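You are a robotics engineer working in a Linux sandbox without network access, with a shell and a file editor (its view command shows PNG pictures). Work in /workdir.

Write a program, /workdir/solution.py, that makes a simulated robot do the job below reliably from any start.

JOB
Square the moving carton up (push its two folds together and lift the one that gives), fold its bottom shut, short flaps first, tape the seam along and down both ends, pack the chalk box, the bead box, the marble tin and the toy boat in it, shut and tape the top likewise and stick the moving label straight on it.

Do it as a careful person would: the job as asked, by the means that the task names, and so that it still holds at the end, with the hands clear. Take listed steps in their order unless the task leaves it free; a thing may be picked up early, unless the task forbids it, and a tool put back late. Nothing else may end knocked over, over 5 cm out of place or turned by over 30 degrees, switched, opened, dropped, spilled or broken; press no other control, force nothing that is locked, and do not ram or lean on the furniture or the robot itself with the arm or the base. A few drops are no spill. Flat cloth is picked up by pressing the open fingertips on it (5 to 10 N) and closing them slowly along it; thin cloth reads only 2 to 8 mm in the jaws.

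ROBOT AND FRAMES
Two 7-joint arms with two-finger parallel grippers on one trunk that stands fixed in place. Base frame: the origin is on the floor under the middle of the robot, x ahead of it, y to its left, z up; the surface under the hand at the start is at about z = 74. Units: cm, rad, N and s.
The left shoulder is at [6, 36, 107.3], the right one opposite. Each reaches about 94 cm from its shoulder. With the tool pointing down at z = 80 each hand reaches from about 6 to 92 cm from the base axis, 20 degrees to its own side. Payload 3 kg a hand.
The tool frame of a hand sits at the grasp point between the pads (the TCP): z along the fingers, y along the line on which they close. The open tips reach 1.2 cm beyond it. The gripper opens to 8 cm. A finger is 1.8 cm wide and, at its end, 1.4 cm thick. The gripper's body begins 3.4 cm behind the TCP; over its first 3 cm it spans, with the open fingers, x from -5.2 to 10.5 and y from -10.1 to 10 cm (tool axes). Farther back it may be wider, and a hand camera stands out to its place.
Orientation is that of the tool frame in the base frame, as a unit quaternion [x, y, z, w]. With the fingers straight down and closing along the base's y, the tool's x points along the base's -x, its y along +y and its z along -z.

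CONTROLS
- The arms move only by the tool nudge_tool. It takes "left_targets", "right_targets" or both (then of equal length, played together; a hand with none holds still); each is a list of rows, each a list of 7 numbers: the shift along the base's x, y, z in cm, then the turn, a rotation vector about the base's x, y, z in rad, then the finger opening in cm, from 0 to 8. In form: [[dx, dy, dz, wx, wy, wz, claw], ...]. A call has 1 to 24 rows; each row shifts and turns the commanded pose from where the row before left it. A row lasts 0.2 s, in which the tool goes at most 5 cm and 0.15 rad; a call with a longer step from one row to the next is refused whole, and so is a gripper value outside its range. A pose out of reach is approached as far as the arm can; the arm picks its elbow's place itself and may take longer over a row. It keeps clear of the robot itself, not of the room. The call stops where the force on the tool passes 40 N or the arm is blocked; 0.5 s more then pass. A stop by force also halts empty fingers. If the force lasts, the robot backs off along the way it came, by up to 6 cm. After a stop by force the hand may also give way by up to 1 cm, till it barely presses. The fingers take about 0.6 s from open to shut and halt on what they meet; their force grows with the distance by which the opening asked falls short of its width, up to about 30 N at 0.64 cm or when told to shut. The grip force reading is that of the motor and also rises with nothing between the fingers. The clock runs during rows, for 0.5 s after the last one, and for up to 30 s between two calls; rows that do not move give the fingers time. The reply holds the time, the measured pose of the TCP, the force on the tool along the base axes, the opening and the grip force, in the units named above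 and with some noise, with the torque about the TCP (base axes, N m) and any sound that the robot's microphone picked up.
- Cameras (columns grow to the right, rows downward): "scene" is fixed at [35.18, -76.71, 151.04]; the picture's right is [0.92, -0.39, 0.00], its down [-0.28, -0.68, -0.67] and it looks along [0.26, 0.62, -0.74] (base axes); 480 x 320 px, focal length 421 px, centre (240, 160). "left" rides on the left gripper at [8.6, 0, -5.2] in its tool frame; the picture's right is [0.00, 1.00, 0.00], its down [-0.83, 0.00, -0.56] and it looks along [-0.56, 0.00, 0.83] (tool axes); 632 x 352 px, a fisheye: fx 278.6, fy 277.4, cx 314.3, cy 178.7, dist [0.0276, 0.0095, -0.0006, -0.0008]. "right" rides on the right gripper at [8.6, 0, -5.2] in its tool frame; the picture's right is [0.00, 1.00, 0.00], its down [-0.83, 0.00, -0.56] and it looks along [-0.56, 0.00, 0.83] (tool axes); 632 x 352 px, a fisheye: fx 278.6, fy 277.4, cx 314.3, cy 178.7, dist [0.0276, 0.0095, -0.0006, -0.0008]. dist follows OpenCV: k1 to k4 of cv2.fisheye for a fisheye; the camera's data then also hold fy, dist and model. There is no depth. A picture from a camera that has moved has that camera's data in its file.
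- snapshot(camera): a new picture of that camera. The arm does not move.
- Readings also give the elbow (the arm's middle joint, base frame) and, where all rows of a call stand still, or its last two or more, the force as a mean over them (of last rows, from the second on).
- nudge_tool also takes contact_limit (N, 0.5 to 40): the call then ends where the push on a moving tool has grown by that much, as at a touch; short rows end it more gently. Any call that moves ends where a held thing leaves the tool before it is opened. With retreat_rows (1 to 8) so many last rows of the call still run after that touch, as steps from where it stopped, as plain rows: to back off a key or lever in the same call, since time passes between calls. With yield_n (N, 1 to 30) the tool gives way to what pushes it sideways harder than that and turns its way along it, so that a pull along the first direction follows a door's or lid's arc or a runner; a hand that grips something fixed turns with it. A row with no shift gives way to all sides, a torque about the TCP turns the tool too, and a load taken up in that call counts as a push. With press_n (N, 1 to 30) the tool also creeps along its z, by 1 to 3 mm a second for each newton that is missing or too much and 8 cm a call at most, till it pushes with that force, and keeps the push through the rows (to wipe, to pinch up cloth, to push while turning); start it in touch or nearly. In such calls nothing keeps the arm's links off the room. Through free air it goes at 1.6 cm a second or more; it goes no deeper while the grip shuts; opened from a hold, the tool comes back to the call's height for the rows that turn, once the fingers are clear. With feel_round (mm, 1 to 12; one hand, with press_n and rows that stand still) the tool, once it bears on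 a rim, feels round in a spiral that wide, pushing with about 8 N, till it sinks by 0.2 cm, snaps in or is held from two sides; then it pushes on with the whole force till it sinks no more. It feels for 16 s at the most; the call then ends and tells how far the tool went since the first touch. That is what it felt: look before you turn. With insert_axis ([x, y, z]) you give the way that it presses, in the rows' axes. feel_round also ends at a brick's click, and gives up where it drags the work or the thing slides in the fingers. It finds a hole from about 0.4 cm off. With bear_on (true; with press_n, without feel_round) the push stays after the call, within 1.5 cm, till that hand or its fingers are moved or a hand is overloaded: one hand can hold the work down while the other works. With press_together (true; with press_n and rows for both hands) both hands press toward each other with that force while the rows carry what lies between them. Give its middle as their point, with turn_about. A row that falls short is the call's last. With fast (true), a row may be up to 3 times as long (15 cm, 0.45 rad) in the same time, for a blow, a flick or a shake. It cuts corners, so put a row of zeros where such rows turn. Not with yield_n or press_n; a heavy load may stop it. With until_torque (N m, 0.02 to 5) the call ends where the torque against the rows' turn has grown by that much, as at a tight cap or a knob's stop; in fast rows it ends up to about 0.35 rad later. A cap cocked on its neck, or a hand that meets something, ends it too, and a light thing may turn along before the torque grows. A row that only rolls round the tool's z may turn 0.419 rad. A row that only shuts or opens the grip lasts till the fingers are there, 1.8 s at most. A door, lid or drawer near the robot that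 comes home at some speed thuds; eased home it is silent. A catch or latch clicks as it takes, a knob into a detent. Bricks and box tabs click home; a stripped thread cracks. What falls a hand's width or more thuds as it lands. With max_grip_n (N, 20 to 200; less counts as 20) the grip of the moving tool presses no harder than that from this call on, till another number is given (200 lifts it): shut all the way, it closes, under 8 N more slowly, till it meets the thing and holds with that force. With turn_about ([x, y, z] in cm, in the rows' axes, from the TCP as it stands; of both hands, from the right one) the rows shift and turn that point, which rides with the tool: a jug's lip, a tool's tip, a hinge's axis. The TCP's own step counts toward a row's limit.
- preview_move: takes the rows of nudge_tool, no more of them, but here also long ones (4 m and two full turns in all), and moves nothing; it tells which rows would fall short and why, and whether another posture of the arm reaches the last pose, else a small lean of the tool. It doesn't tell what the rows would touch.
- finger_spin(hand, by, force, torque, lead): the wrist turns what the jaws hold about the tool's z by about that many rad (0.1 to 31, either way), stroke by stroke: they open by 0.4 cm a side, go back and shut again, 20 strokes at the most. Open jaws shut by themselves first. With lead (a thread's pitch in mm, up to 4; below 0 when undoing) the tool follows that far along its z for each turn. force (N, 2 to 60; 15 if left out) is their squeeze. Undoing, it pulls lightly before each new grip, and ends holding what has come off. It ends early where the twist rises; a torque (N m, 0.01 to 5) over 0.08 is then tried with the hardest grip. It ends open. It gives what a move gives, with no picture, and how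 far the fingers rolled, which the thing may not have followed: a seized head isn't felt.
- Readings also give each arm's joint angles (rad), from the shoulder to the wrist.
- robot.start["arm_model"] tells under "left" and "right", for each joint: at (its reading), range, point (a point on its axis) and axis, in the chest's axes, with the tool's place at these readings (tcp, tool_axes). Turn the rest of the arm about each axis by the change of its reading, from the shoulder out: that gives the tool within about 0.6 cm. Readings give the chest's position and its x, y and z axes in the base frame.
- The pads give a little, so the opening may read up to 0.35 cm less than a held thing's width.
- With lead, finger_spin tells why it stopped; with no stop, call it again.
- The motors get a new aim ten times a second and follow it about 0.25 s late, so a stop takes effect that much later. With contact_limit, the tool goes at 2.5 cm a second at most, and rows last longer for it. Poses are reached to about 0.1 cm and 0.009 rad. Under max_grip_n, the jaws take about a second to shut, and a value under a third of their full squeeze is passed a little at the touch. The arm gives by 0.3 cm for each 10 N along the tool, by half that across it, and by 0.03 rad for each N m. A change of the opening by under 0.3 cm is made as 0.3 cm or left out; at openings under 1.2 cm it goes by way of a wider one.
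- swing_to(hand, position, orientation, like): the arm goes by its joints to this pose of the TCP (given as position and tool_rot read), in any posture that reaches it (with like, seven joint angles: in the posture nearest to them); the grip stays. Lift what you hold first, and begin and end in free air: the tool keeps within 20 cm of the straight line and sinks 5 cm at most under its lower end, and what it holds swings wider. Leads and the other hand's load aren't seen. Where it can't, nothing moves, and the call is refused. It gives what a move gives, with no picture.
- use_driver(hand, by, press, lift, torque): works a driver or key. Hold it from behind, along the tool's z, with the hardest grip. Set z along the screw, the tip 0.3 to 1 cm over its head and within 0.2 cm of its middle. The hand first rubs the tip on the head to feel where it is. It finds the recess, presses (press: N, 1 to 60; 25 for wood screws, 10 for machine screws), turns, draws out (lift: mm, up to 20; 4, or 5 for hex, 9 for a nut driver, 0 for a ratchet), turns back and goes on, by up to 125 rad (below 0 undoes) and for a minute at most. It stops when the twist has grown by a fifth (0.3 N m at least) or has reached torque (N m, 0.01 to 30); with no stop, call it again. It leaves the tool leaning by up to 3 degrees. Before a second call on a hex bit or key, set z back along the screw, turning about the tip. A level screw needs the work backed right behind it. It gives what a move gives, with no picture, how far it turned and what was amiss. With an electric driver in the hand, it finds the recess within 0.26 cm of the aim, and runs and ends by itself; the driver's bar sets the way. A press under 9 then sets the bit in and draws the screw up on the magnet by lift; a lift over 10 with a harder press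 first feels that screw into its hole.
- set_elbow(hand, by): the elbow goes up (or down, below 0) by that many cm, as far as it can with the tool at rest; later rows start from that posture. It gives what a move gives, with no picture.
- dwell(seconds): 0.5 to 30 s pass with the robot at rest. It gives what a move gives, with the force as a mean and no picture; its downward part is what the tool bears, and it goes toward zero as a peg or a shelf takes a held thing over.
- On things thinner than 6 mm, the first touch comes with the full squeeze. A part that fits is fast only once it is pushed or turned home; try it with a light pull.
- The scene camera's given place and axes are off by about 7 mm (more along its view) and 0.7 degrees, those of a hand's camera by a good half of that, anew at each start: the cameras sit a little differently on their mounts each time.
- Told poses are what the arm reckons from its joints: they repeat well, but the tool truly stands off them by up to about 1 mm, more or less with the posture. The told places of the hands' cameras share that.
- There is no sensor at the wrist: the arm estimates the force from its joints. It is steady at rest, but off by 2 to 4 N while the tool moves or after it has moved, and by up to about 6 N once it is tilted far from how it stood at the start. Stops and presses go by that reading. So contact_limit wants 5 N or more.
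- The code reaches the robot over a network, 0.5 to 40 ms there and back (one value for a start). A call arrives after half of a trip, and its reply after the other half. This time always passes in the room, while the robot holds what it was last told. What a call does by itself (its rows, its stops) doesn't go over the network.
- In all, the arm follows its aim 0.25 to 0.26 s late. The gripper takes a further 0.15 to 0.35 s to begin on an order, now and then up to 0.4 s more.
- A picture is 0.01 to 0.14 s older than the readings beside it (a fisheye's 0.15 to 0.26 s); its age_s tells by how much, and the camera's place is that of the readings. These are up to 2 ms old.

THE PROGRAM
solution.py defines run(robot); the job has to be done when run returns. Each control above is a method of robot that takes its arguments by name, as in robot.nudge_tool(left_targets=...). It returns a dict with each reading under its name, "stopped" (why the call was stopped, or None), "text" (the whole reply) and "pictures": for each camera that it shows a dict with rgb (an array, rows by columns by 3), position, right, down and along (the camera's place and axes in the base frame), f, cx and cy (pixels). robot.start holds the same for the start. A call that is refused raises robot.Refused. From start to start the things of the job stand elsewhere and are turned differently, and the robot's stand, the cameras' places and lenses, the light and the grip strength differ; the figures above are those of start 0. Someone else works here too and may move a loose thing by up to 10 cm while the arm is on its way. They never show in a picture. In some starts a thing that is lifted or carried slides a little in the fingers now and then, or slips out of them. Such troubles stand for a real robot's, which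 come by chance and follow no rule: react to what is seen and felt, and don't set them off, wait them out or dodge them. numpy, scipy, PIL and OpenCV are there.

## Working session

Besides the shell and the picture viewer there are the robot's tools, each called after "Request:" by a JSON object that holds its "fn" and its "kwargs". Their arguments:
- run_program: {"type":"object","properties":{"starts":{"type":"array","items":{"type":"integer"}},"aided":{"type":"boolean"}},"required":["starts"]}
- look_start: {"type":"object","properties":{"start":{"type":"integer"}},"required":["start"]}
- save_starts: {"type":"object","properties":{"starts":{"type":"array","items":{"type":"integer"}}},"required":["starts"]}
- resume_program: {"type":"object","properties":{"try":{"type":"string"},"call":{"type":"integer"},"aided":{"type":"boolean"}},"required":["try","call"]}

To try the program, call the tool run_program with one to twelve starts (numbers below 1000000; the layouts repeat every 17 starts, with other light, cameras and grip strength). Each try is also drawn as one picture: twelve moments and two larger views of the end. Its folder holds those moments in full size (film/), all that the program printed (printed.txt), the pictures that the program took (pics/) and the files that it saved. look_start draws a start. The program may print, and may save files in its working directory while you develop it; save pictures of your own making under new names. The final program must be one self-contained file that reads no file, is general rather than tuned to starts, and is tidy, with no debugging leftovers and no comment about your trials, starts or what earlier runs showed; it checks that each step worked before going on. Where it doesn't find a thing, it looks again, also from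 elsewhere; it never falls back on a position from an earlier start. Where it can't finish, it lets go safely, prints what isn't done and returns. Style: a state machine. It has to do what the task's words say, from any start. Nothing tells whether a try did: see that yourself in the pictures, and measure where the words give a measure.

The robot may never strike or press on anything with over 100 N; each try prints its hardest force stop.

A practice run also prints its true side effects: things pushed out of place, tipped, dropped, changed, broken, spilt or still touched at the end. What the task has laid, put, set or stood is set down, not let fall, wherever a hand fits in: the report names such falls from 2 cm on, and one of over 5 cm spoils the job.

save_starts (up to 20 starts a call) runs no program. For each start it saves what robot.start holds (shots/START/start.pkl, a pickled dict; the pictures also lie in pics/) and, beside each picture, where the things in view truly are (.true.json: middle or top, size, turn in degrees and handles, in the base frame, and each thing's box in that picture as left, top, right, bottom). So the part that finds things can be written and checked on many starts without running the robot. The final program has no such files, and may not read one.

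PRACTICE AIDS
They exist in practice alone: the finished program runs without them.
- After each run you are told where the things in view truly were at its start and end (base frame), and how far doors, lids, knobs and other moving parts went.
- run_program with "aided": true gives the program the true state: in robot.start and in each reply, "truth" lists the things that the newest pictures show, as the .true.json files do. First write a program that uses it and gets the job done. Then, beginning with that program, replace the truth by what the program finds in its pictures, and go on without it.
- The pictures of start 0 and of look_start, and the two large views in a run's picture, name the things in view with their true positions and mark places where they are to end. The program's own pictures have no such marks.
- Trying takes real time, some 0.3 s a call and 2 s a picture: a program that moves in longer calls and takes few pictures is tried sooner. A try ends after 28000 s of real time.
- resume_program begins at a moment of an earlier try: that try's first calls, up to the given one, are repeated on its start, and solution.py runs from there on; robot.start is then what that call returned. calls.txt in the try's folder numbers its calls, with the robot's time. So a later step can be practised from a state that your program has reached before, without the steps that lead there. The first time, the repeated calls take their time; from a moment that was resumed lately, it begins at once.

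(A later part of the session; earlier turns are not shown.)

Request:
{"fn": "run_program", "kwargs": {"starts": [0,7], "aided": true}}

```text
start 0: the program ran to its end; ended at 84 s after 38 calls; force stops 0; side effects: tape board was pushed out of place; picture: runs/046_start0/film.png
truly, at the start (base frame, cm): moving carton middle [61.4, -2.2, 74.2], turned -95.0 degrees; chalk box middle [51.7, 17.0, 76.4], turned -4.0 degrees; moving carton inside top [56.9, -1.8, 81.8], turned -95.0 degrees; bead box middle [72.8, 25.5, 76.8], turned -4.0 degrees; marble tin middle [62.6, 25.2, 76.8], turned -91.0 degrees; toy boat middle [67.3, 16.6, 77.0], turned -5.0 degrees; moving label middle [68.9, -52.4, 82.6], turned -91.0 degrees; small yellow play board middle [61.4, 26.6, 74.5], turned -91.0 degrees; moving carton back bottom flap middle [51.1, -16.3, 75.1], turned to 0.0 degrees (shut 90.0, open 0.0); moving carton back wall middle [60.0, -17.1, 75.1], turned to 178.0 degrees (shut 90.0, open 0.0); moving carton right bottom flap middle [51.2, -19.8, 74.4], turned to -0.0 degrees (shut 90.0, open 0.0); moving carton right wall middle [59.6, -20.7, 74.4], turned to 2.0 degrees (shut 90.0, open 0.0); moving carton front bottom flap middle [52.5, -1.4, 74.2], turned to 0.0 degrees (shut 90.0, open 0.0); moving carton back top flap middle [68.8, -18.0, 75.1], turned to 0.0 degrees (shut 90.0, open 0.0); moving carton left bottom flap middle [53.3, 2.1, 74.8], turned to 0.0 degrees (shut 90.0, open 0.0); moving carton left wall middle [61.7, 1.3, 74.8], turned to 2.0 degrees (shut 90.0, open 0.0)
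truly, at the end (base frame, cm): moving carton middle [51.5, -10.4, 74.2], turned -90.0 degrees; chalk box middle [51.9, 19.1, 76.4], turned -5.0 degrees; moving carton inside top [47.1, -10.3, 81.8], turned -90.0 degrees; bead box middle [73.1, 27.2, 76.8], turned -5.0 degrees; marble tin middle [62.9, 27.1, 76.8], turned -92.0 degrees; toy boat middle [67.4, 18.4, 77.0], turned -6.0 degrees; moving label middle [71.1, -58.7, 82.6], turned -88.0 degrees; moving carton left top flap middle [60.0, -6.9, 74.8], turned to -0.0 degrees (shut 90.0, open 0.0); moving carton left wall middle [51.6, -6.8, 74.8], turned to 2.0 degrees (shut 90.0, open 0.0); moving carton front top flap middle [60.4, -10.4, 74.2], turned to 0.3 degrees (shut 90.0, open 0.0); moving carton left bottom flap middle [43.1, -6.8, 74.8], turned to 0.0 degrees (shut 90.0, open 0.0); moving carton front bottom flap middle [42.7, -10.3, 74.2], turned to 0.1 degrees (shut 90.0, open 0.0); moving carton back top flap middle [60.3, -25.4, 75.1], turned to 0.4 degrees (shut 90.0, open 0.0); moving carton back wall middle [51.5, -25.3, 75.1], turned to 178.0 degrees (shut 90.0, open 0.0); small yellow play board middle [61.7, 28.6, 74.5], turned -92.0 degrees; moving carton back bottom flap middle [42.6, -25.3, 75.1], turned to 0.0 degrees (shut 90.0, open 0.0)
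truly, parts that move: moving carton back bottom flap turns from 90 (shut) to 0 (open) degrees: 0 at the start, 0 to 0 on the way, 0 at the end; moving carton back wall turns from 90 (shut) to 0 (open) degrees: 178 at the start, 176.1 to 178 on the way, 178 at the end; moving carton right bottom flap turns from 90 (shut) to 0 (open) degrees: -0 at the start, -0 to 0.1 on the way, 0.1 at the end; moving carton right wall turns from 90 (shut) to 0 (open) degrees: 2 at the start, 2 to 3.9 on the way, 2 at the end; moving carton front bottom flap turns from 90 (shut) to 0 (open) degrees: 0 at the start, 0 to 0.1 on the way, 0.1 at the end; moving carton back top flap turns from 90 (shut) to 0 (open) degrees: 0 at the start, 0 to 0.4 on the way, 0.4 at the end; moving carton left bottom flap turns from 90 (shut) to 0 (open) degrees: 0 at the start, 0 to 0 on the way, 0 at the end; moving carton left wall turns from 90 (shut) to 0 (open) degrees: 2 at the start, 2 to 3.9 on the way, 2 at the end

start 7: the program ran to its end; ended at 119 s after 55 calls; force stops 0; side effects: none; picture: runs/046_start7/film.png
truly, at the start (base frame, cm): moving carton middle [47.8, 3.0, 74.2], turned -80.0 degrees; chalk box middle [63.7, 28.8, 76.4], turned 96.0 degrees; moving carton inside top [43.4, 2.3, 81.8], turned -80.0 degrees; bead box middle [51.7, 48.1, 76.8], turned 96.0 degrees; marble tin middle [53.7, 38.1, 76.8], turned 9.0 degrees; toy boat middle [61.4, 44.2, 77.0], turned 95.0 degrees; moving label middle [59.0, -47.7, 82.6], turned -88.0 degrees; small yellow play board middle [52.6, 36.6, 74.5], turned 9.0 degrees; moving carton back top flap middle [59.1, -10.2, 75.1], turned to 0.0 degrees (shut 90.0, open 0.0); moving carton leaflet middle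 [82.3, 5.7, 87.3], turned -92.0 degrees; moving carton back wall middle [50.4, -11.7, 75.1], turned to 178.0 degrees (shut 90.0, open 0.0); red tape gun middle [51.4, -31.6, 78.0], turned 2.0 degrees; moving carton left wall middle [47.2, 6.5, 74.8], turned to 2.0 degrees (shut 90.0, open 0.0); moving carton left bottom flap middle [38.9, 5.0, 74.8], turned to 0.0 degrees (shut 90.0, open 0.0); moving carton left top flap middle [55.6, 7.9, 74.8], turned to 0.0 degrees (shut 90.0, open 0.0); moving carton front top flap middle [56.6, 4.5, 74.2], turned to 0.0 degrees (shut 90.0, open 0.0)
truly, at the end (base frame, cm): moving carton middle [51.7, -8.6, 86.6], turned -53.0 degrees; chalk box middle [63.7, 29.0, 76.4], turned 96.0 degrees; moving carton inside top [57.9, -4.0, 91.1], turned -53.0 degrees; bead box middle [51.8, 48.4, 76.8], turned 96.0 degrees; marble tin middle [53.8, 38.4, 76.8], turned 9.0 degrees; toy boat middle [61.6, 44.5, 77.0], turned 95.0 degrees; moving label middle [59.0, -47.7, 82.6], turned -88.0 degrees; moving carton right bottom flap middle [63.0, -10.5, 93.4], turned to 56.9 degrees (shut 90.0, open 0.0); moving carton left bottom flap middle [53.2, 2.1, 93.4], turned to 57.2 degrees (shut 90.0, open 0.0); moving carton back bottom flap middle [65.7, 1.1, 95.2], turned to -24.6 degrees (shut 90.0, open 0.0); moving carton left wall middle [51.4, 4.7, 86.6], turned to 87.3 degrees (shut 90.0, open 0.0); moving carton right wall middle [64.8, -13.2, 86.6], turned to 87.3 degrees (shut 90.0, open 0.0); moving carton front bottom flap middle [50.5, -9.5, 95.2], turned to -23.8 degrees (shut 90.0, open 0.0); moving carton back wall middle [64.4, 0.1, 86.6], turned to 92.7 degrees (shut 90.0, open 0.0); moving carton left top flap middle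 [51.4, 4.7, 78.2], turned to 0.0 degrees (shut 90.0, open 0.0); moving carton right top flap middle [64.8, -13.2, 78.2], turned to -0.0 degrees (shut 90.0, open 0.0)
truly, parts that move: moving carton back top flap turns from 90 (shut) to 0 (open) degrees: 0 at the start, 0 to 1.8 on the way, 1.4 at the end; moving carton back wall turns from 90 (shut) to 0 (open) degrees: 178 at the start, 75.1 to 178 on the way, 92.7 at the end; moving carton left wall turns from 90 (shut) to 0 (open) degrees: 2 at the start, 2 to 104.9 on the way, 87.3 at the end; moving carton left bottom flap turns from 90 (shut) to 0 (open) degrees: 0 at the start, -1.5 to 83.5 on the way, 57.2 at the end; moving carton left top flap turns from 90 (shut) to 0 (open) degrees: 0 at the start, 0 to 0 on the way, 0 at the end; moving carton front top flap turns from 90 (shut) to 0 (open) degrees: 0 at the start, 0 to 2.1 on the way, 0.3 at the end; moving carton back bottom flap turns from 90 (shut) to 0 (open) degrees: 0 at the start, -25.9 to 0.4 on the way, -24.6 at the end; moving carton front bottom flap turns from 90 (shut) to 0 (open) degrees: 0 at the start, -25.1 to 0.2 on the way, -23.8 at the end
```

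```bash
cd /workdir; ls; ls src; wc -l src/*; cat dev/lg.sh; dev/lg.sh 046 "0 7" open_up
```

```text
__pycache__
dev
pics
runs
shots
solution.py
src
start0
tmp
a_geom.py
b_kin.py
c_arms.py
d_view.py
e_eyes.py
p_job.py
z_dev.py
  124 src/a_geom.py
  115 src/b_kin.py
  142 src/c_arms.py
  288 src/d_view.py
  109 src/e_eyes.py
  297 src/p_job.py
   51 src/z_dev.py
 1126 total
#!/bin/bash
# lg.sh RUN STARTS FROMSTATE [n]
r=$1; for s in $2; do echo "--- $s"; sed -n "/== $3/,\$p" /workdir/runs/${r}_start$s/log.txt | grep -v '^  File\|^      \|^    [a-z^~]\|^Traceback' | tail -n ${4:-200} | sed "${Q:-s/ q\[[^]]*\]//g}; s/ (the readings are.*//; s/, approached as far as the arm can//" | cut -c1-${W:-200}; done
--- 0
== open_up 19 31s
#20 34s L[47.8 12.2 76.9] F[-1.1 0.5 0.1] o5.0 R[48.5 -27.2 77.4] F[0.1 2.1 0.2] o5.0 
#21 35s L[47.8 11.9 75.4] F[-0.8 0.2 2.2] o5.0 R[48.4 -26.9 76.0] F[-1.3 1.0 -0.3] o5.0 
#22 39s L[47.8 10.7 75.5] F[0.5 0.5 2.0] o5.0 R[48.5 -25.8 76.7] F[-0.6 1.2 -1.3] o5.0 
#23 44s L[47.8 12.0 75.6] F[-0.1 0.3 1.6] o5.0 R[48.5 -26.4 80.4] F[-0.6 0.8 -0.2] o5.0 
#24 48s L[47.9 11.6 75.7] F[1.4 0.6 1.1] o5.0 R[48.5 -25.0 81.0] F[-0.4 0.3 -2.3] o5.0 
#25 53s L[52.9 1.9 76.1] F[-1.6 10.3 1.7] o5.0 R[53.4 -26.8 88.1] F[-0.1 -0.1 -1.4] o5.0 
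#26 57s L[53.0 1.9 76.1] F[-1.6 11.0 1.8] o5.0 R[53.3 -23.1 87.5] F[-1.2 -0.5 -0.2] o5.0 
#27 60s L[52.8 6.2 75.8] F[0.3 0.3 2.9] o5.0 R[53.4 -29.4 83.4] F[0.3 0.5 -0.3] o5.0 
#28 65s L[54.1 10.2 105.2] F[-1.8 0.2 1.4] o5.0 R[50.3 -35.0 111.2] F[-0.1 1.9 -2.0] o5.0 
#29 66s L[54.1 10.4 106.0] F[-1.9 1.0 1.1] o5.0 R[50.1 -35.2 111.9] F[-0.6 -0.1 -2.7] o5.0 
   fit [51.5 0.8 -90.1 49.5] 0.64
   fit [50.7 0.8 -89.8 49.0] 0.61
   fit [48.3 0.8 -89.9 49.6] 0.54
   A bw=178 lw=2 rw=2 ([51.5, -10.4, 74.2], -90.0, 0) [47.1, -10.3, 81.8]
== stand_up 30 66s
#31 69s sw L[35.7 -11.9 99.9] F[4.2 2.8 3.6] o5.0 
#32 71s L[40.8 -11.8 86.9] F[3.7 0.5 2.3] o5.0 
#33 72s L[40.9 -11.8 86.9] F[3.7 0.2 2.0] o0.0 
#34 76s L[61.3 0.6 100.4] F[-1.2 0.5 0.8] o0.0 
#35 78s L[61.1 0.5 97.5] F[-0.8 0.1 2.0] o0.0 
== square 35 78s
#36 81s sw R[70.2 -32.7 108.0] F[-1.2 1.2 -1.0] o5.0 
#37 84s sw R[58.4 -16.2 109.4] F[0.7 0.6 -1.4] o5.0 
   fit [57.5 -6.1 126.4 53.3 1.6 -1.2 -3.3 -0.6] 0.05
   fit [54.5 -5.5 119.2 59.1 1.5 0.4 -0.5 0.2] 0.05
   fit [51.1 -11.6 83.4 55.8 -0.3 -0.8 0.2 0.1] 0.02
   A bw=178 lw=2 rw=2 ([51.5, -10.4, 74.2], -90.0, 0) [47.1, -10.3, 81.8]
l last):
<run_path>.Trouble: the carton is not where it should be

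--- 7
== open_up 20 37s
#21 40s L[37.7 15.9 76.8] F[0.1 1.1 0.5] o5.0 R[38.2 -23.6 77.3] F[-0.2 0.2 0.2] o5.0 
#22 42s L[37.7 15.6 75.3] F[-0.3 2.2 -1.1] o5.0 R[38.1 -23.4 75.9] F[0.1 -1.9 -0.5] o5.0 
#23 46s L[37.8 15.4 75.3] F[-1.4 29.4 6.8] o5.0 R[38.2 -23.4 76.7] F[1.4 -29.5 -0.3] o5.1 
#24 51s L[37.8 15.7 75.5] F[-0.5 0.2 1.3] o5.0 R[38.1 -22.8 80.3] F[1.2 -0.6 -0.5] o5.0 
#25 54s L[37.8 15.7 75.5] F[-1.0 10.3 0.1] o5.0 R[38.1 -21.8 81.1] F[0.3 -8.9 1.3] o5.1 
#26 60s L[52.8 5.4 75.9] F[-1.5 3.5 -1.0] o5.0 R[53.2 -27.4 86.3] F[0.2 -4.9 0.7] o5.0 
#27 62s L[52.8 5.5 76.2] F[-0.7 3.8 -1.4] o5.0 R[53.1 -23.1 88.1] F[1.1 -3.4 1.4] o5.0 
#28 66s L[52.9 5.5 76.2] F[-0.3 4.1 -0.6] o5.0 R[53.1 -19.6 87.5] F[0.6 -4.7 0.9] o5.0 
#29 68s L[52.8 10.1 75.7] F[0.6 -0.3 0.5] o5.0 R[53.1 -25.7 83.4] F[0.1 -1.8 -0.8] o5.0 
#30 74s L[54.0 14.3 105.1] F[1.2 -0.8 0.5] o5.0 R[50.2 -33.6 111.2] F[-0.3 -0.1 0.9] o5.0 
#31 75s L[54.1 14.5 105.9] F[0.0 1.4 -0.4] o5.0 R[50.0 -34.0 111.9] F[0.1 -0.5 -0.7] o5.0 
   fit [53.7 7.0 -88.1 45.0] 0.74
   fit [53.7 7.0 -88.1 45.3] 0.74
   fit [53.7 7.0 -88.1 45.0] 0.74
   A bw=134 lw=46 False [49.9, -4.4, 81.8]
== stand_up 32 75s
#33 78s sw L[38.5 -7.2 99.0] F[1.6 1.6 0.6] o5.0 
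#34 80s L[43.4 -6.7 86.2] F[1.2 0.8 0.8] o5.0 
#35 81s L[43.4 -6.8 86.1] F[1.1 1.0 0.9] o0.3 
#36 85s L[60.9 1.6 100.4] F[0.4 -0.7 -1.4] o0.3 
#37 86s L[60.8 1.4 97.8] F[1.1 -0.6 6.3] o0.3 
== square 37 86s
#38 90s sw R[77.5 -33.1 145.4] F[-3.4 -0.2 -1.9] o5.0 
#39 94s sw R[58.7 -14.2 109.4] F[0.9 0.5 -1.9] o5.0 
   fit [57.7 -5.8 126.3 55.5 2.3 -1.5 -0.3 5.3] 0.83
   A bw=124 lw=56 rw=56 ([50.3, -6.1, 86.8], -53.0, 91) [56.5, -1.5, 91.2]
#41 96s R[54.9 -12.5 97.4] F[0.8 -0.5 -0.7] o5.0 
#42 98s R[54.8 -12.5 97.4] F[1.9 -1.1 0.2] o0.3 
#43 102s L[59.4 7.3 97.8] F[-3.1 2.5 6.5] o0.3 R[56.5 -14.9 97.4] F[0.4 -0.8 0.5] o0.3 
#44 106s L[61.4 8.7 97.1] F[1.3 -0.8 7.1] o0.3 R[54.5 -16.4 96.9] F[0.4 -1.7 -2.7] o0.3 
#45 108s L[61.4 8.6 97.2] F[0.2 0.5 0.1] o5.0 R[54.6 -16.4 96.8] F[1.0 -1.1 -2.2] o5.0 
#46 110s L[49.8 7.4 107.7] F[-1.2 0.8 -1.0] o0.0 R[66.3 -15.2 107.7] F[-1.0 0.0 0.4] o0.0 
   fit [58.0 -4.2 126.5 89.4 -23.1 -5.1 -23.8 -4.3] 0.96
   A bbf=-25 bw=91 fbf=-24 lw=89 rw=89 ([51.8, -8.7, 86.6], -53.0, 90) [58.0, -4.1, 91.1]
== fold_short 48 110s
#49 111s L[49.5 7.3 98.8] F[-0.4 2.0 1.3] o0.0 R[66.5 -15.5 98.8] F[0.5 -0.3 -0.9] o0.0 
#50 117s L[54.0 1.3 93.4] F[0.6 -1.2 3.5] o0.0 R[62.1 -9.6 93.4] F[-2.1 1.2 1.0] o0.0 
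#51 118s L[53.5 2.0 94.7] F[-0.9 1.1 1.5] o0.0 R[62.6 -10.3 94.8] F[-0.1 0.0 0.9] o0.0 
#52 119s L[50.6 6.1 104.6] F[0.3 0.2 0.6] o0.0 R[65.6 -14.3 104.8] F[-0.3 -0.1 -0.2] o0.0 
   fit [58.0 -4.2 126.5 88.0 -22.8 69.0 -26.3 69.0] 0.91
   A bbf=-25 bw=93 fbf=-24 lbf=57 lw=87 rbf=57 rw=87 ([51.7, -8.6, 86.6], -53.0, 90) [57.9, -4.0, 91.1]
== fold_long 54 119s
REFUSED swing_to it found no way there; nothing moved
r(job,'step') else getattr(job,state)()
<run_path>.Trouble: the right arm found no way (it found no way there; nothing moved)
```

```bash
cd /workdir; cat src/a_geom.py src/b_kin.py src/c_arms.py
```

```text
"""Squares up a moving carton, tapes its bottom, packs four toys, tapes its top and labels it.

Lengths are in cm and angles in degrees, joint angles in rad. A pose is a pair (position, rotation matrix).
"""
from functools import partial

import cv2
import numpy as np
from scipy.optimize import least_squares
from scipy.sparse import coo_matrix
from scipy.sparse.csgraph import dijkstra
from scipy.spatial import cKDTree
from scipy.spatial.transform import Rotation

LEFT, RIGHT = "left", "right"
HANDS = (LEFT, RIGHT)
SIDE = {LEFT: 1, RIGHT: -1}
X, Y, UP = np.eye(3)
TABLE = 74.0
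WALL, FLAP, CARD = 10.1, 7.6, 0.35      # the carton is 22 by 15 inside
RIM = {True: 17.7, False: 10.35}        # height of its upper creases, bottom up or not
PINCH = 8.0                             # where a long flap is held, from its middle
BOARD = 1.1
FINGER_ROOM = 2.6


class Trouble(Exception):
    """A step did not work."""


# ---------------------------------------------------------------- geometry

def vec(*values):
    return np.array(values, float)


def unit(v):
    return np.asarray(v, float) / np.linalg.norm(v)


def sin(degrees):
    return np.sin(np.radians(degrees))


def cos(degrees):
    return np.cos(np.radians(degrees))


def heading(degrees):
    return vec(cos(degrees), sin(degrees), 0)


def bearing(v):
    return np.degrees(np.arctan2(v[1], v[0]))


def wrap(degrees, period=360):
    return (degrees + period / 2) % period - period / 2


def turn(axis, degrees):
    return Rotation.from_rotvec(unit(axis) * np.radians(degrees)).as_matrix()


def tool(fingers, camera):
    """Orientation of a hand whose fingers point one way and whose camera stands out the other way."""
    z = unit(fingers)
    x = unit(camera - z * np.dot(camera, z))
    return np.column_stack([x, np.cross(z, x), z])


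def leaning(camera, degrees=0.0):
    """Fingers down, camera toward a level direction, the wrist leaning toward the camera's side."""
    return tool(-UP * cos(degrees) - camera * sin(degrees), camera)


class Place:
    """A level frame: a along its heading, b to the left of that, z above the table."""

    def __init__(self, x, y, yaw):
        self.x, self.y, self.yaw = float(x), float(y), float(yaw)
        self.values = self.x, self.y, self.yaw
        self.a, self.b = heading(yaw), heading(yaw + 90)

    def __call__(self, a=0.0, b=0.0, z=0.0):
        return vec(self.x, self.y, TABLE + z) + a * self.a + b * self.b

    def local(self, point):
        d = point - self()
        return np.stack([d @ self.a, d @ self.b, d[..., 2]], -1)

    def pose(self, z=0.0):
        return self(0, 0, z), turn(UP, self.yaw)

    def moved(self, a=0.0, b=0.0, yaw=0.0):
        return Place(*self(a, b)[:2], self.yaw + yaw)

    def facing(self, yaw, period=180):
        """The same place with the one of its equivalent headings that is nearest to yaw."""
        return Place(self.x, self.y, yaw + wrap(self.yaw - yaw, period))


def compose(outer, inner):
    return outer[0] + outer[1] @ inner[0], outer[1] @ inner[1]


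def inverse(pose):
    return -pose[1].T @ pose[0], pose[1].T


def between(first, second, share):
    swing = Rotation.from_matrix(second[1] @ first[1].T).as_rotvec()
    return first[0] + (second[0] - first[0]) * share, Rotation.from_rotvec(swing * share).as_matrix() @ first[1]


def dense(poses, step, angle):
    out = [poses[0][:2]]
    for first, second in zip(poses, poses[1:]):
        swing = Rotation.from_matrix(second[1] @ first[1].T).magnitude()
        n = max(1, int(np.ceil(max(np.linalg.norm(second[0] - first[0]) / step, swing / angle))))
        out += [between(first, second, i / n) for i in range(1, n + 1)]
    return out


# ---------------------------------------------------------------- arm kinematics (the left arm mirrors the right)

JOINT_LOW = vec(-2.86, -1.73, -2.86, 0.1, -2.86, -0.58, -3.65)
JOINT_HIGH = vec(2.86, 1.73, 2.86, 3.04, 2.86, 3.12, 2.08)
SHOULDER = vec(6, -36, 107.3)
UPPER_ARM, FOREARM, WRIST = vec(8.25, 0, 31.6), vec(-8.25, 0, 38.4), vec(-8.8, 0, 20.7)
MIRROR = {LEFT: vec(1, -1, 1), RIGHT: vec(1, 1, 1)}
HAND_POINTS = np.array([[0, 0, 1.2], [0, 10, -3.4], [0, -10, -3.4], [11, 0, -5], [0, 0, -14]])


def mirrored(hand, pose):
    m = MIRROR[hand]
    return pose[0] * m, pose[1] * np.outer(m, m)


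def about_z(q):
    c, s, o = np.cos(q), np.sin(q), np.zeros_like(q)
    return np.moveaxis(np.array([[c, -s, o], [s, c, o], [o, o, o + 1]]), (0, 1), (-2, -1))


def about_y(q):
    c, s, o = np.cos(q), np.sin(q), np.zeros_like(q)
    return np.moveaxis(np.array([[c, o, s], [o, o + 1, o], [-s, o, c]]), (0, 1), (-2, -1))


def forward(q):
    """Tool position and orientation, elbow, wrist and link orientations of the right arm."""
    links = [about_z(q[..., 0])]
    for i, about in enumerate((about_y, about_z, about_y, about_z, about_y, about_z), 1):
        links.append(links[-1] @ about(q[..., i]))
    elbow = SHOULDER + links[2] @ UPPER_ARM
    wrist = elbow + links[3] @ FOREARM
    return wrist + links[5] @ WRIST, links[6], elbow, wrist, links


def postures(hand, pose, samples=160):
    """The postures that reach a pose with the second joint positive, over the range of the last joint."""
    p, axes = mirrored(hand, pose)
    q7 = np.linspace(JOINT_LOW[6], JOINT_HIGH[6], samples)
    link6 = axes @ about_z(-q7)
    wrist = p - SHOULDER - link6 @ WRIST
    upper, fore = np.linalg.norm(UPPER_ARM), np.linalg.norm(FOREARM)
    found = []
    with np.errstate(invalid="ignore", divide="ignore"):
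        q4 = 0.467 + np.arccos(((wrist ** 2).sum(1) - upper ** 2 - fore ** 2) / (2 * upper * fore))
        in4, in6 = about_y(-q4) @ UPPER_ARM + FOREARM, np.einsum("nji,nj->ni", link6, wrist)
        roll = np.arcsin(-in6[:, 1] / in4[:, 0])
        for q5 in (roll, (2 * np.pi - roll) % (2 * np.pi) - np.pi):
            q6 = np.arctan2(in4[:, 0] * np.cos(q5), in4[:, 2]) - np.arctan2(in6[:, 0], in6[:, 2])
            q6 = (q6 + 2) % (2 * np.pi) - 2
            m = link6 @ about_y(-q6) @ about_z(-q5) @ about_y(-q4)
            found.append(np.stack([np.arctan2(m[:, 1, 2], m[:, 0, 2]), np.arccos(m[:, 2, 2]),
                                   np.arctan2(m[:, 2, 1], -m[:, 2, 0]), q4, q5, q6, q7], 1))
        q = np.concatenate(found)
        return q[((q > JOINT_LOW) & (q < JOINT_HIGH)).all(1)]


def ease(q):
    """How far a posture is from the joints' ends, the table, the other arm's base and an upright upper arm."""
    _, _, elbow, wrist, _ = forward(q)
    other_base = np.linalg.norm(wrist[..., :2] - vec(6, 36), axis=-1)
    return np.minimum.reduce([np.minimum(q - JOINT_LOW, JOINT_HIGH - q).min(-1), (elbow[..., 2] - 96) / 30,
                              (wrist[..., 2] - 83) / 20, (other_base - 18) / 20, (-14 - elbow[..., 1]) / 30,
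                              q[..., 1] - 0.1])


def follow(hand, q, poses):
    """The least ease on the way, and the last posture, of arms that follow poses with the least joint motion."""
    worst = ease(q)
    for pose in dense(poses, 3, 0.12):
        p, axes = mirrored(hand, pose)
        for last in (False, False, True):
            tcp, now, elbow, wrist, links = forward(q)
            error = np.c_[(p - tcp) / 30, Rotation.from_matrix(axes @ now.transpose(0, 2, 1)).as_rotvec()]
            if last:
                worst = np.minimum(worst, ease(q) - 20 * np.linalg.norm(error, axis=1))
                break
            axis = np.stack([link[..., 1 if i % 2 else 2] for i, link in enumerate(links)], 1)
            origin = np.stack([elbow * 0 + SHOULDER] * 3 + [elbow, wrist, wrist, tcp], 1)
            jt = np.concatenate([np.cross(axis, tcp[:, None] - origin) / 30, axis], 2)
            q = q + (jt @ np.linalg.solve(jt.transpose(0, 2, 1) @ jt + 1e-4 * np.eye(6), error[..., None]))[..., 0]
    return worst, q


def body_points(hand, q, load=None):
    tcp, axes, elbow, wrist, _ = forward(q)
    points = (HAND_POINTS if load is None else np.r_[HAND_POINTS, load]) * MIRROR[hand]
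    points = tcp[..., None, :] + np.einsum("...ij,nj->...ni", axes, points)
    return np.concatenate([points, np.stack([elbow, (elbow + wrist) / 2, wrist], -2)], -2) * MIRROR[hand]


def joint_path(hand, poses, link=0.3):
    """One posture for each of closely spaced poses, where the elbow and wrist may shift freely on the way."""
    found = [postures(hand, pose, 240) for pose in poses]
    if not all(len(q) for q in found):
        return None
    stage = np.concatenate([np.full(len(q), i) for i, q in enumerate(found)])
    q = np.concatenate(found)
    room = ease(q)
    pairs = cKDTree(np.c_[q, stage * link * 0.6]).query_pairs(link * 1.2, output_type="ndarray")
    pairs = pairs[(np.abs(np.diff(stage[pairs], axis=1))[:, 0] <= 1) & (room[pairs].min(1) > 0.03)]
    cost = (np.linalg.norm(q[pairs[:, 0]] - q[pairs[:, 1]], axis=1) + 0.02) * (1 + (0.3 / room[pairs].min(1)) ** 2)
    total, before, _ = dijkstra(coo_matrix((cost, pairs.T), (len(q),) * 2), False, np.flatnonzero(stage == 0),
                                return_predecessors=True, min_only=True)
    ends = np.flatnonzero(stage == len(poses) - 1)
    node = ends[np.argmin(total[ends])]
    if not np.isfinite(total[node]):
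        return None
    path = {}
    while node >= 0:
        path[stage[node]] = q[node]
        node = before[node]
    return [path[i] for i in range(len(poses))]


# ---------------------------------------------------------------- moving the arms

class Arms:
    """Keeps the commanded poses and the newest readings, and turns lists of poses into rows."""

    def __init__(self, robot):
        self.robot = robot
        self.readings = dict(robot.start)
        self.heard = ""
        self.aim = {hand: self.pose(hand) for hand in HANDS}
        self.claw = {hand: float(np.clip(self.opening(hand), 0, 8)) for hand in HANDS}

    def call(self, name, **arguments):
        reply = getattr(self.robot, name)(**arguments)
        self.readings.update(reply)
        self.heard += " " + str(reply.get("heard") or "")
        return reply

    def pose(self, hand):
        return (np.array(self.readings[hand + "_position"], float),
                Rotation.from_quat(self.readings[hand + "_tool_rot"]).as_matrix())

    def force(self, hand):
        return np.array(self.readings[hand + "_force"], float)

    def opening(self, hand):
        return float(self.readings[hand + "_opening"])

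    def joints(self, hand):
        return np.array(self.readings[hand + "_joint angles"], float)

    def shifted(self, hand, shift):
        return self.aim[hand][0] + shift, self.aim[hand][1]

    def rows(self, ways, step, angle):
        """Rows for ways, each a list of (position, orientation[, opening]); their n-th poses are reached together."""
        out = {hand: [] for hand in ways}
        at = {hand: (*self.aim[hand], self.claw[hand]) for hand in ways}
        for i in range(max(map(len, ways.values()))):
            goal = {hand: (*way[i], at[hand][2])[:3] if i < len(way) else at[hand] for hand, way in ways.items()}
            legs = {hand: np.r_[goal[hand][0] - at[hand][0],
                                Rotation.from_matrix(goal[hand][1] @ at[hand][1].T).as_rotvec()] for hand in ways}
            n = max(1, *(int(np.ceil(max(np.linalg.norm(leg[:3]) / step, np.linalg.norm(leg[3:]) / angle) - 1e-6))
                         for leg in legs.values()))
            for hand, leg in legs.items():
                out[hand] += [[*map(float, leg / n), float(goal[hand][2])]] * n
            at = goal
        return out

    def move(self, ways, step=4.8, angle=0.145, hold=0, strict=True, **options):
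        """Plays the ways. Returns whether they ran to their end; if strict, anything else is trouble."""
        rows = self.rows(ways, step, angle)
        rows = {hand: r + [[0.0] * 6 + r[-1][6:]] * hold for hand, r in rows.items()}
        for first in range(0, len(next(iter(rows.values()))), 24):
            part = {hand: r[first:first + 24] for hand, r in rows.items()}
            reply = self.call("nudge_tool", **{hand + "_targets": r for hand, r in part.items()}, **options)
            short = bool(reply["stopped"]) or "out of reach" in reply["text"]
            for hand, r in part.items():
                self.claw[hand] = r[-1][6]
                p, axes = self.aim[hand]
                for row in r:
                    p, axes = p + row[:3], Rotation.from_rotvec(row[3:6]).as_matrix() @ axes
                self.aim[hand] = self.pose(hand) if short or "press_n" in options else (p, axes)
            if short:
                if strict:
                    raise Trouble("a move ended early (%s)" % (reply["stopped"] or "out of reach"))
                return False
        return True

    def shift(self, shifts, **options):
        return self.move({hand: [self.shifted(hand, d)] for hand, d in shifts.items()}, **options)

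    def grip(self, openings, **options):
        return self.move({hand: [(*self.aim[hand], c)] for hand, c in openings.items()}, **options)

    def swing(self, hand, pose, like):
        try:
            reply = self.call("swing_to", hand=hand, position=list(map(float, pose[0])), like=list(map(float, like)),
                              orientation=list(map(float, Rotation.from_matrix(pose[1]).as_quat())))
        except self.robot.Refused as refusal:
            raise Trouble("the %s arm found no way (%s)" % (hand, refusal)) from None
        self.aim[hand] = self.pose(hand)
        if reply["stopped"]:
            raise Trouble("the %s arm was stopped on its way" % hand)

    def route(self, hand, goal, floor, load=None):
        """Swings to a posture, by way of another one where that keeps the arm over the floor and off the other."""
        now, other = self.joints(hand), RIGHT if hand == LEFT else LEFT
        spread = np.random.default_rng(0).normal(size=(400, 7)) * np.linspace(0, 1.2, 400)[:, None]
        via = np.clip((now + goal) / 2 + spread, JOINT_LOW + 0.1, JOINT_HIGH - 0.1)
        share = np.linspace(0, 1, 12)[:, None, None]
        points = body_points(hand, np.concatenate([now + share * (via - now), via + share * (goal - via)]), load)
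        apart = np.linalg.norm(points[..., None, :] - body_points(other, self.joints(other)), axis=-1).min(-1)
        room = np.stack([points[..., 2] - floor, apart - 16, np.hypot(points[..., 0], points[..., 1]) - 22], -1)
        lack = np.maximum(0, np.minimum(0, np.minimum(room[0], room[-1])) - room).max((0, 2, 3))
        travel = np.linalg.norm(np.diff(points[:, :, 0], axis=0), axis=-1).sum(0)
        best = np.argmin(lack + np.linalg.norm(via - now, axis=1) + np.linalg.norm(goal - via, axis=1) + 0.03 * travel)
        for first, last in ((now, via[best]), (via[best], goal)) if best > 20 else ((now, goal),):
            n = int(np.ceil(np.abs(last - first).max() / 2.5))
            for q in np.linspace(first, last, n + 1)[1:]:
                self.swing(hand, mirrored(hand, forward(q)[:2]), q)

    def enter(self, plans, floor=98.0, load=None):
        """Takes each hand through free air to the first of its poses, in a posture that can follow the others."""
        direct = {}
        for hand, poses in plans.items():
            now, choices = self.joints(hand), postures(hand, poses[0])
            if not len(choices):
                raise Trouble("a place is out of the %s arm's reach" % hand)
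            room = follow(hand, choices, poses)[0]
            if follow(hand, now[None], [self.aim[hand], *poses])[0][0] > min(0.15, room.max() - 0.05):
                direct[hand] = poses[:1]
            else:
                worth = np.minimum(room, 0.4) - 0.03 * np.abs(choices - now).sum(1)
                self.route(hand, choices[np.argmax(worth)], floor, load)
        if direct:
            self.move(direct)

    def glide(self, hand, poses, last):
        """Swings through poses while the posture changes evenly into the one given for the last of them."""
        first = self.joints(hand)
        for i, pose in enumerate(poses, 1):
            choices = postures(hand, pose, 400)
            apart = np.linalg.norm(choices - first - (last - first) * i / len(poses), axis=1)
            self.swing(hand, pose, choices[np.argmin(apart)])

    def feel(self, hand, direction, force, most):
        """Goes on in short steps till the hand presses with a force. Returns how far it went."""
        free = [self.force(hand)]
        for gone in np.arange(0.25, most + 0.01, 0.25):
            self.shift({hand: 0.25 * direction}, hold=2)
            push = (np.median(free, 0) - self.force(hand)) @ direction
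            if push > force:
                return gone
            if push < force / 2:
                free.append(self.force(hand))
        raise Trouble("the %s hand felt nothing where it should" % hand)

    def picture(self, camera):
        return self.call("snapshot", camera=camera)["pictures"][camera]
```

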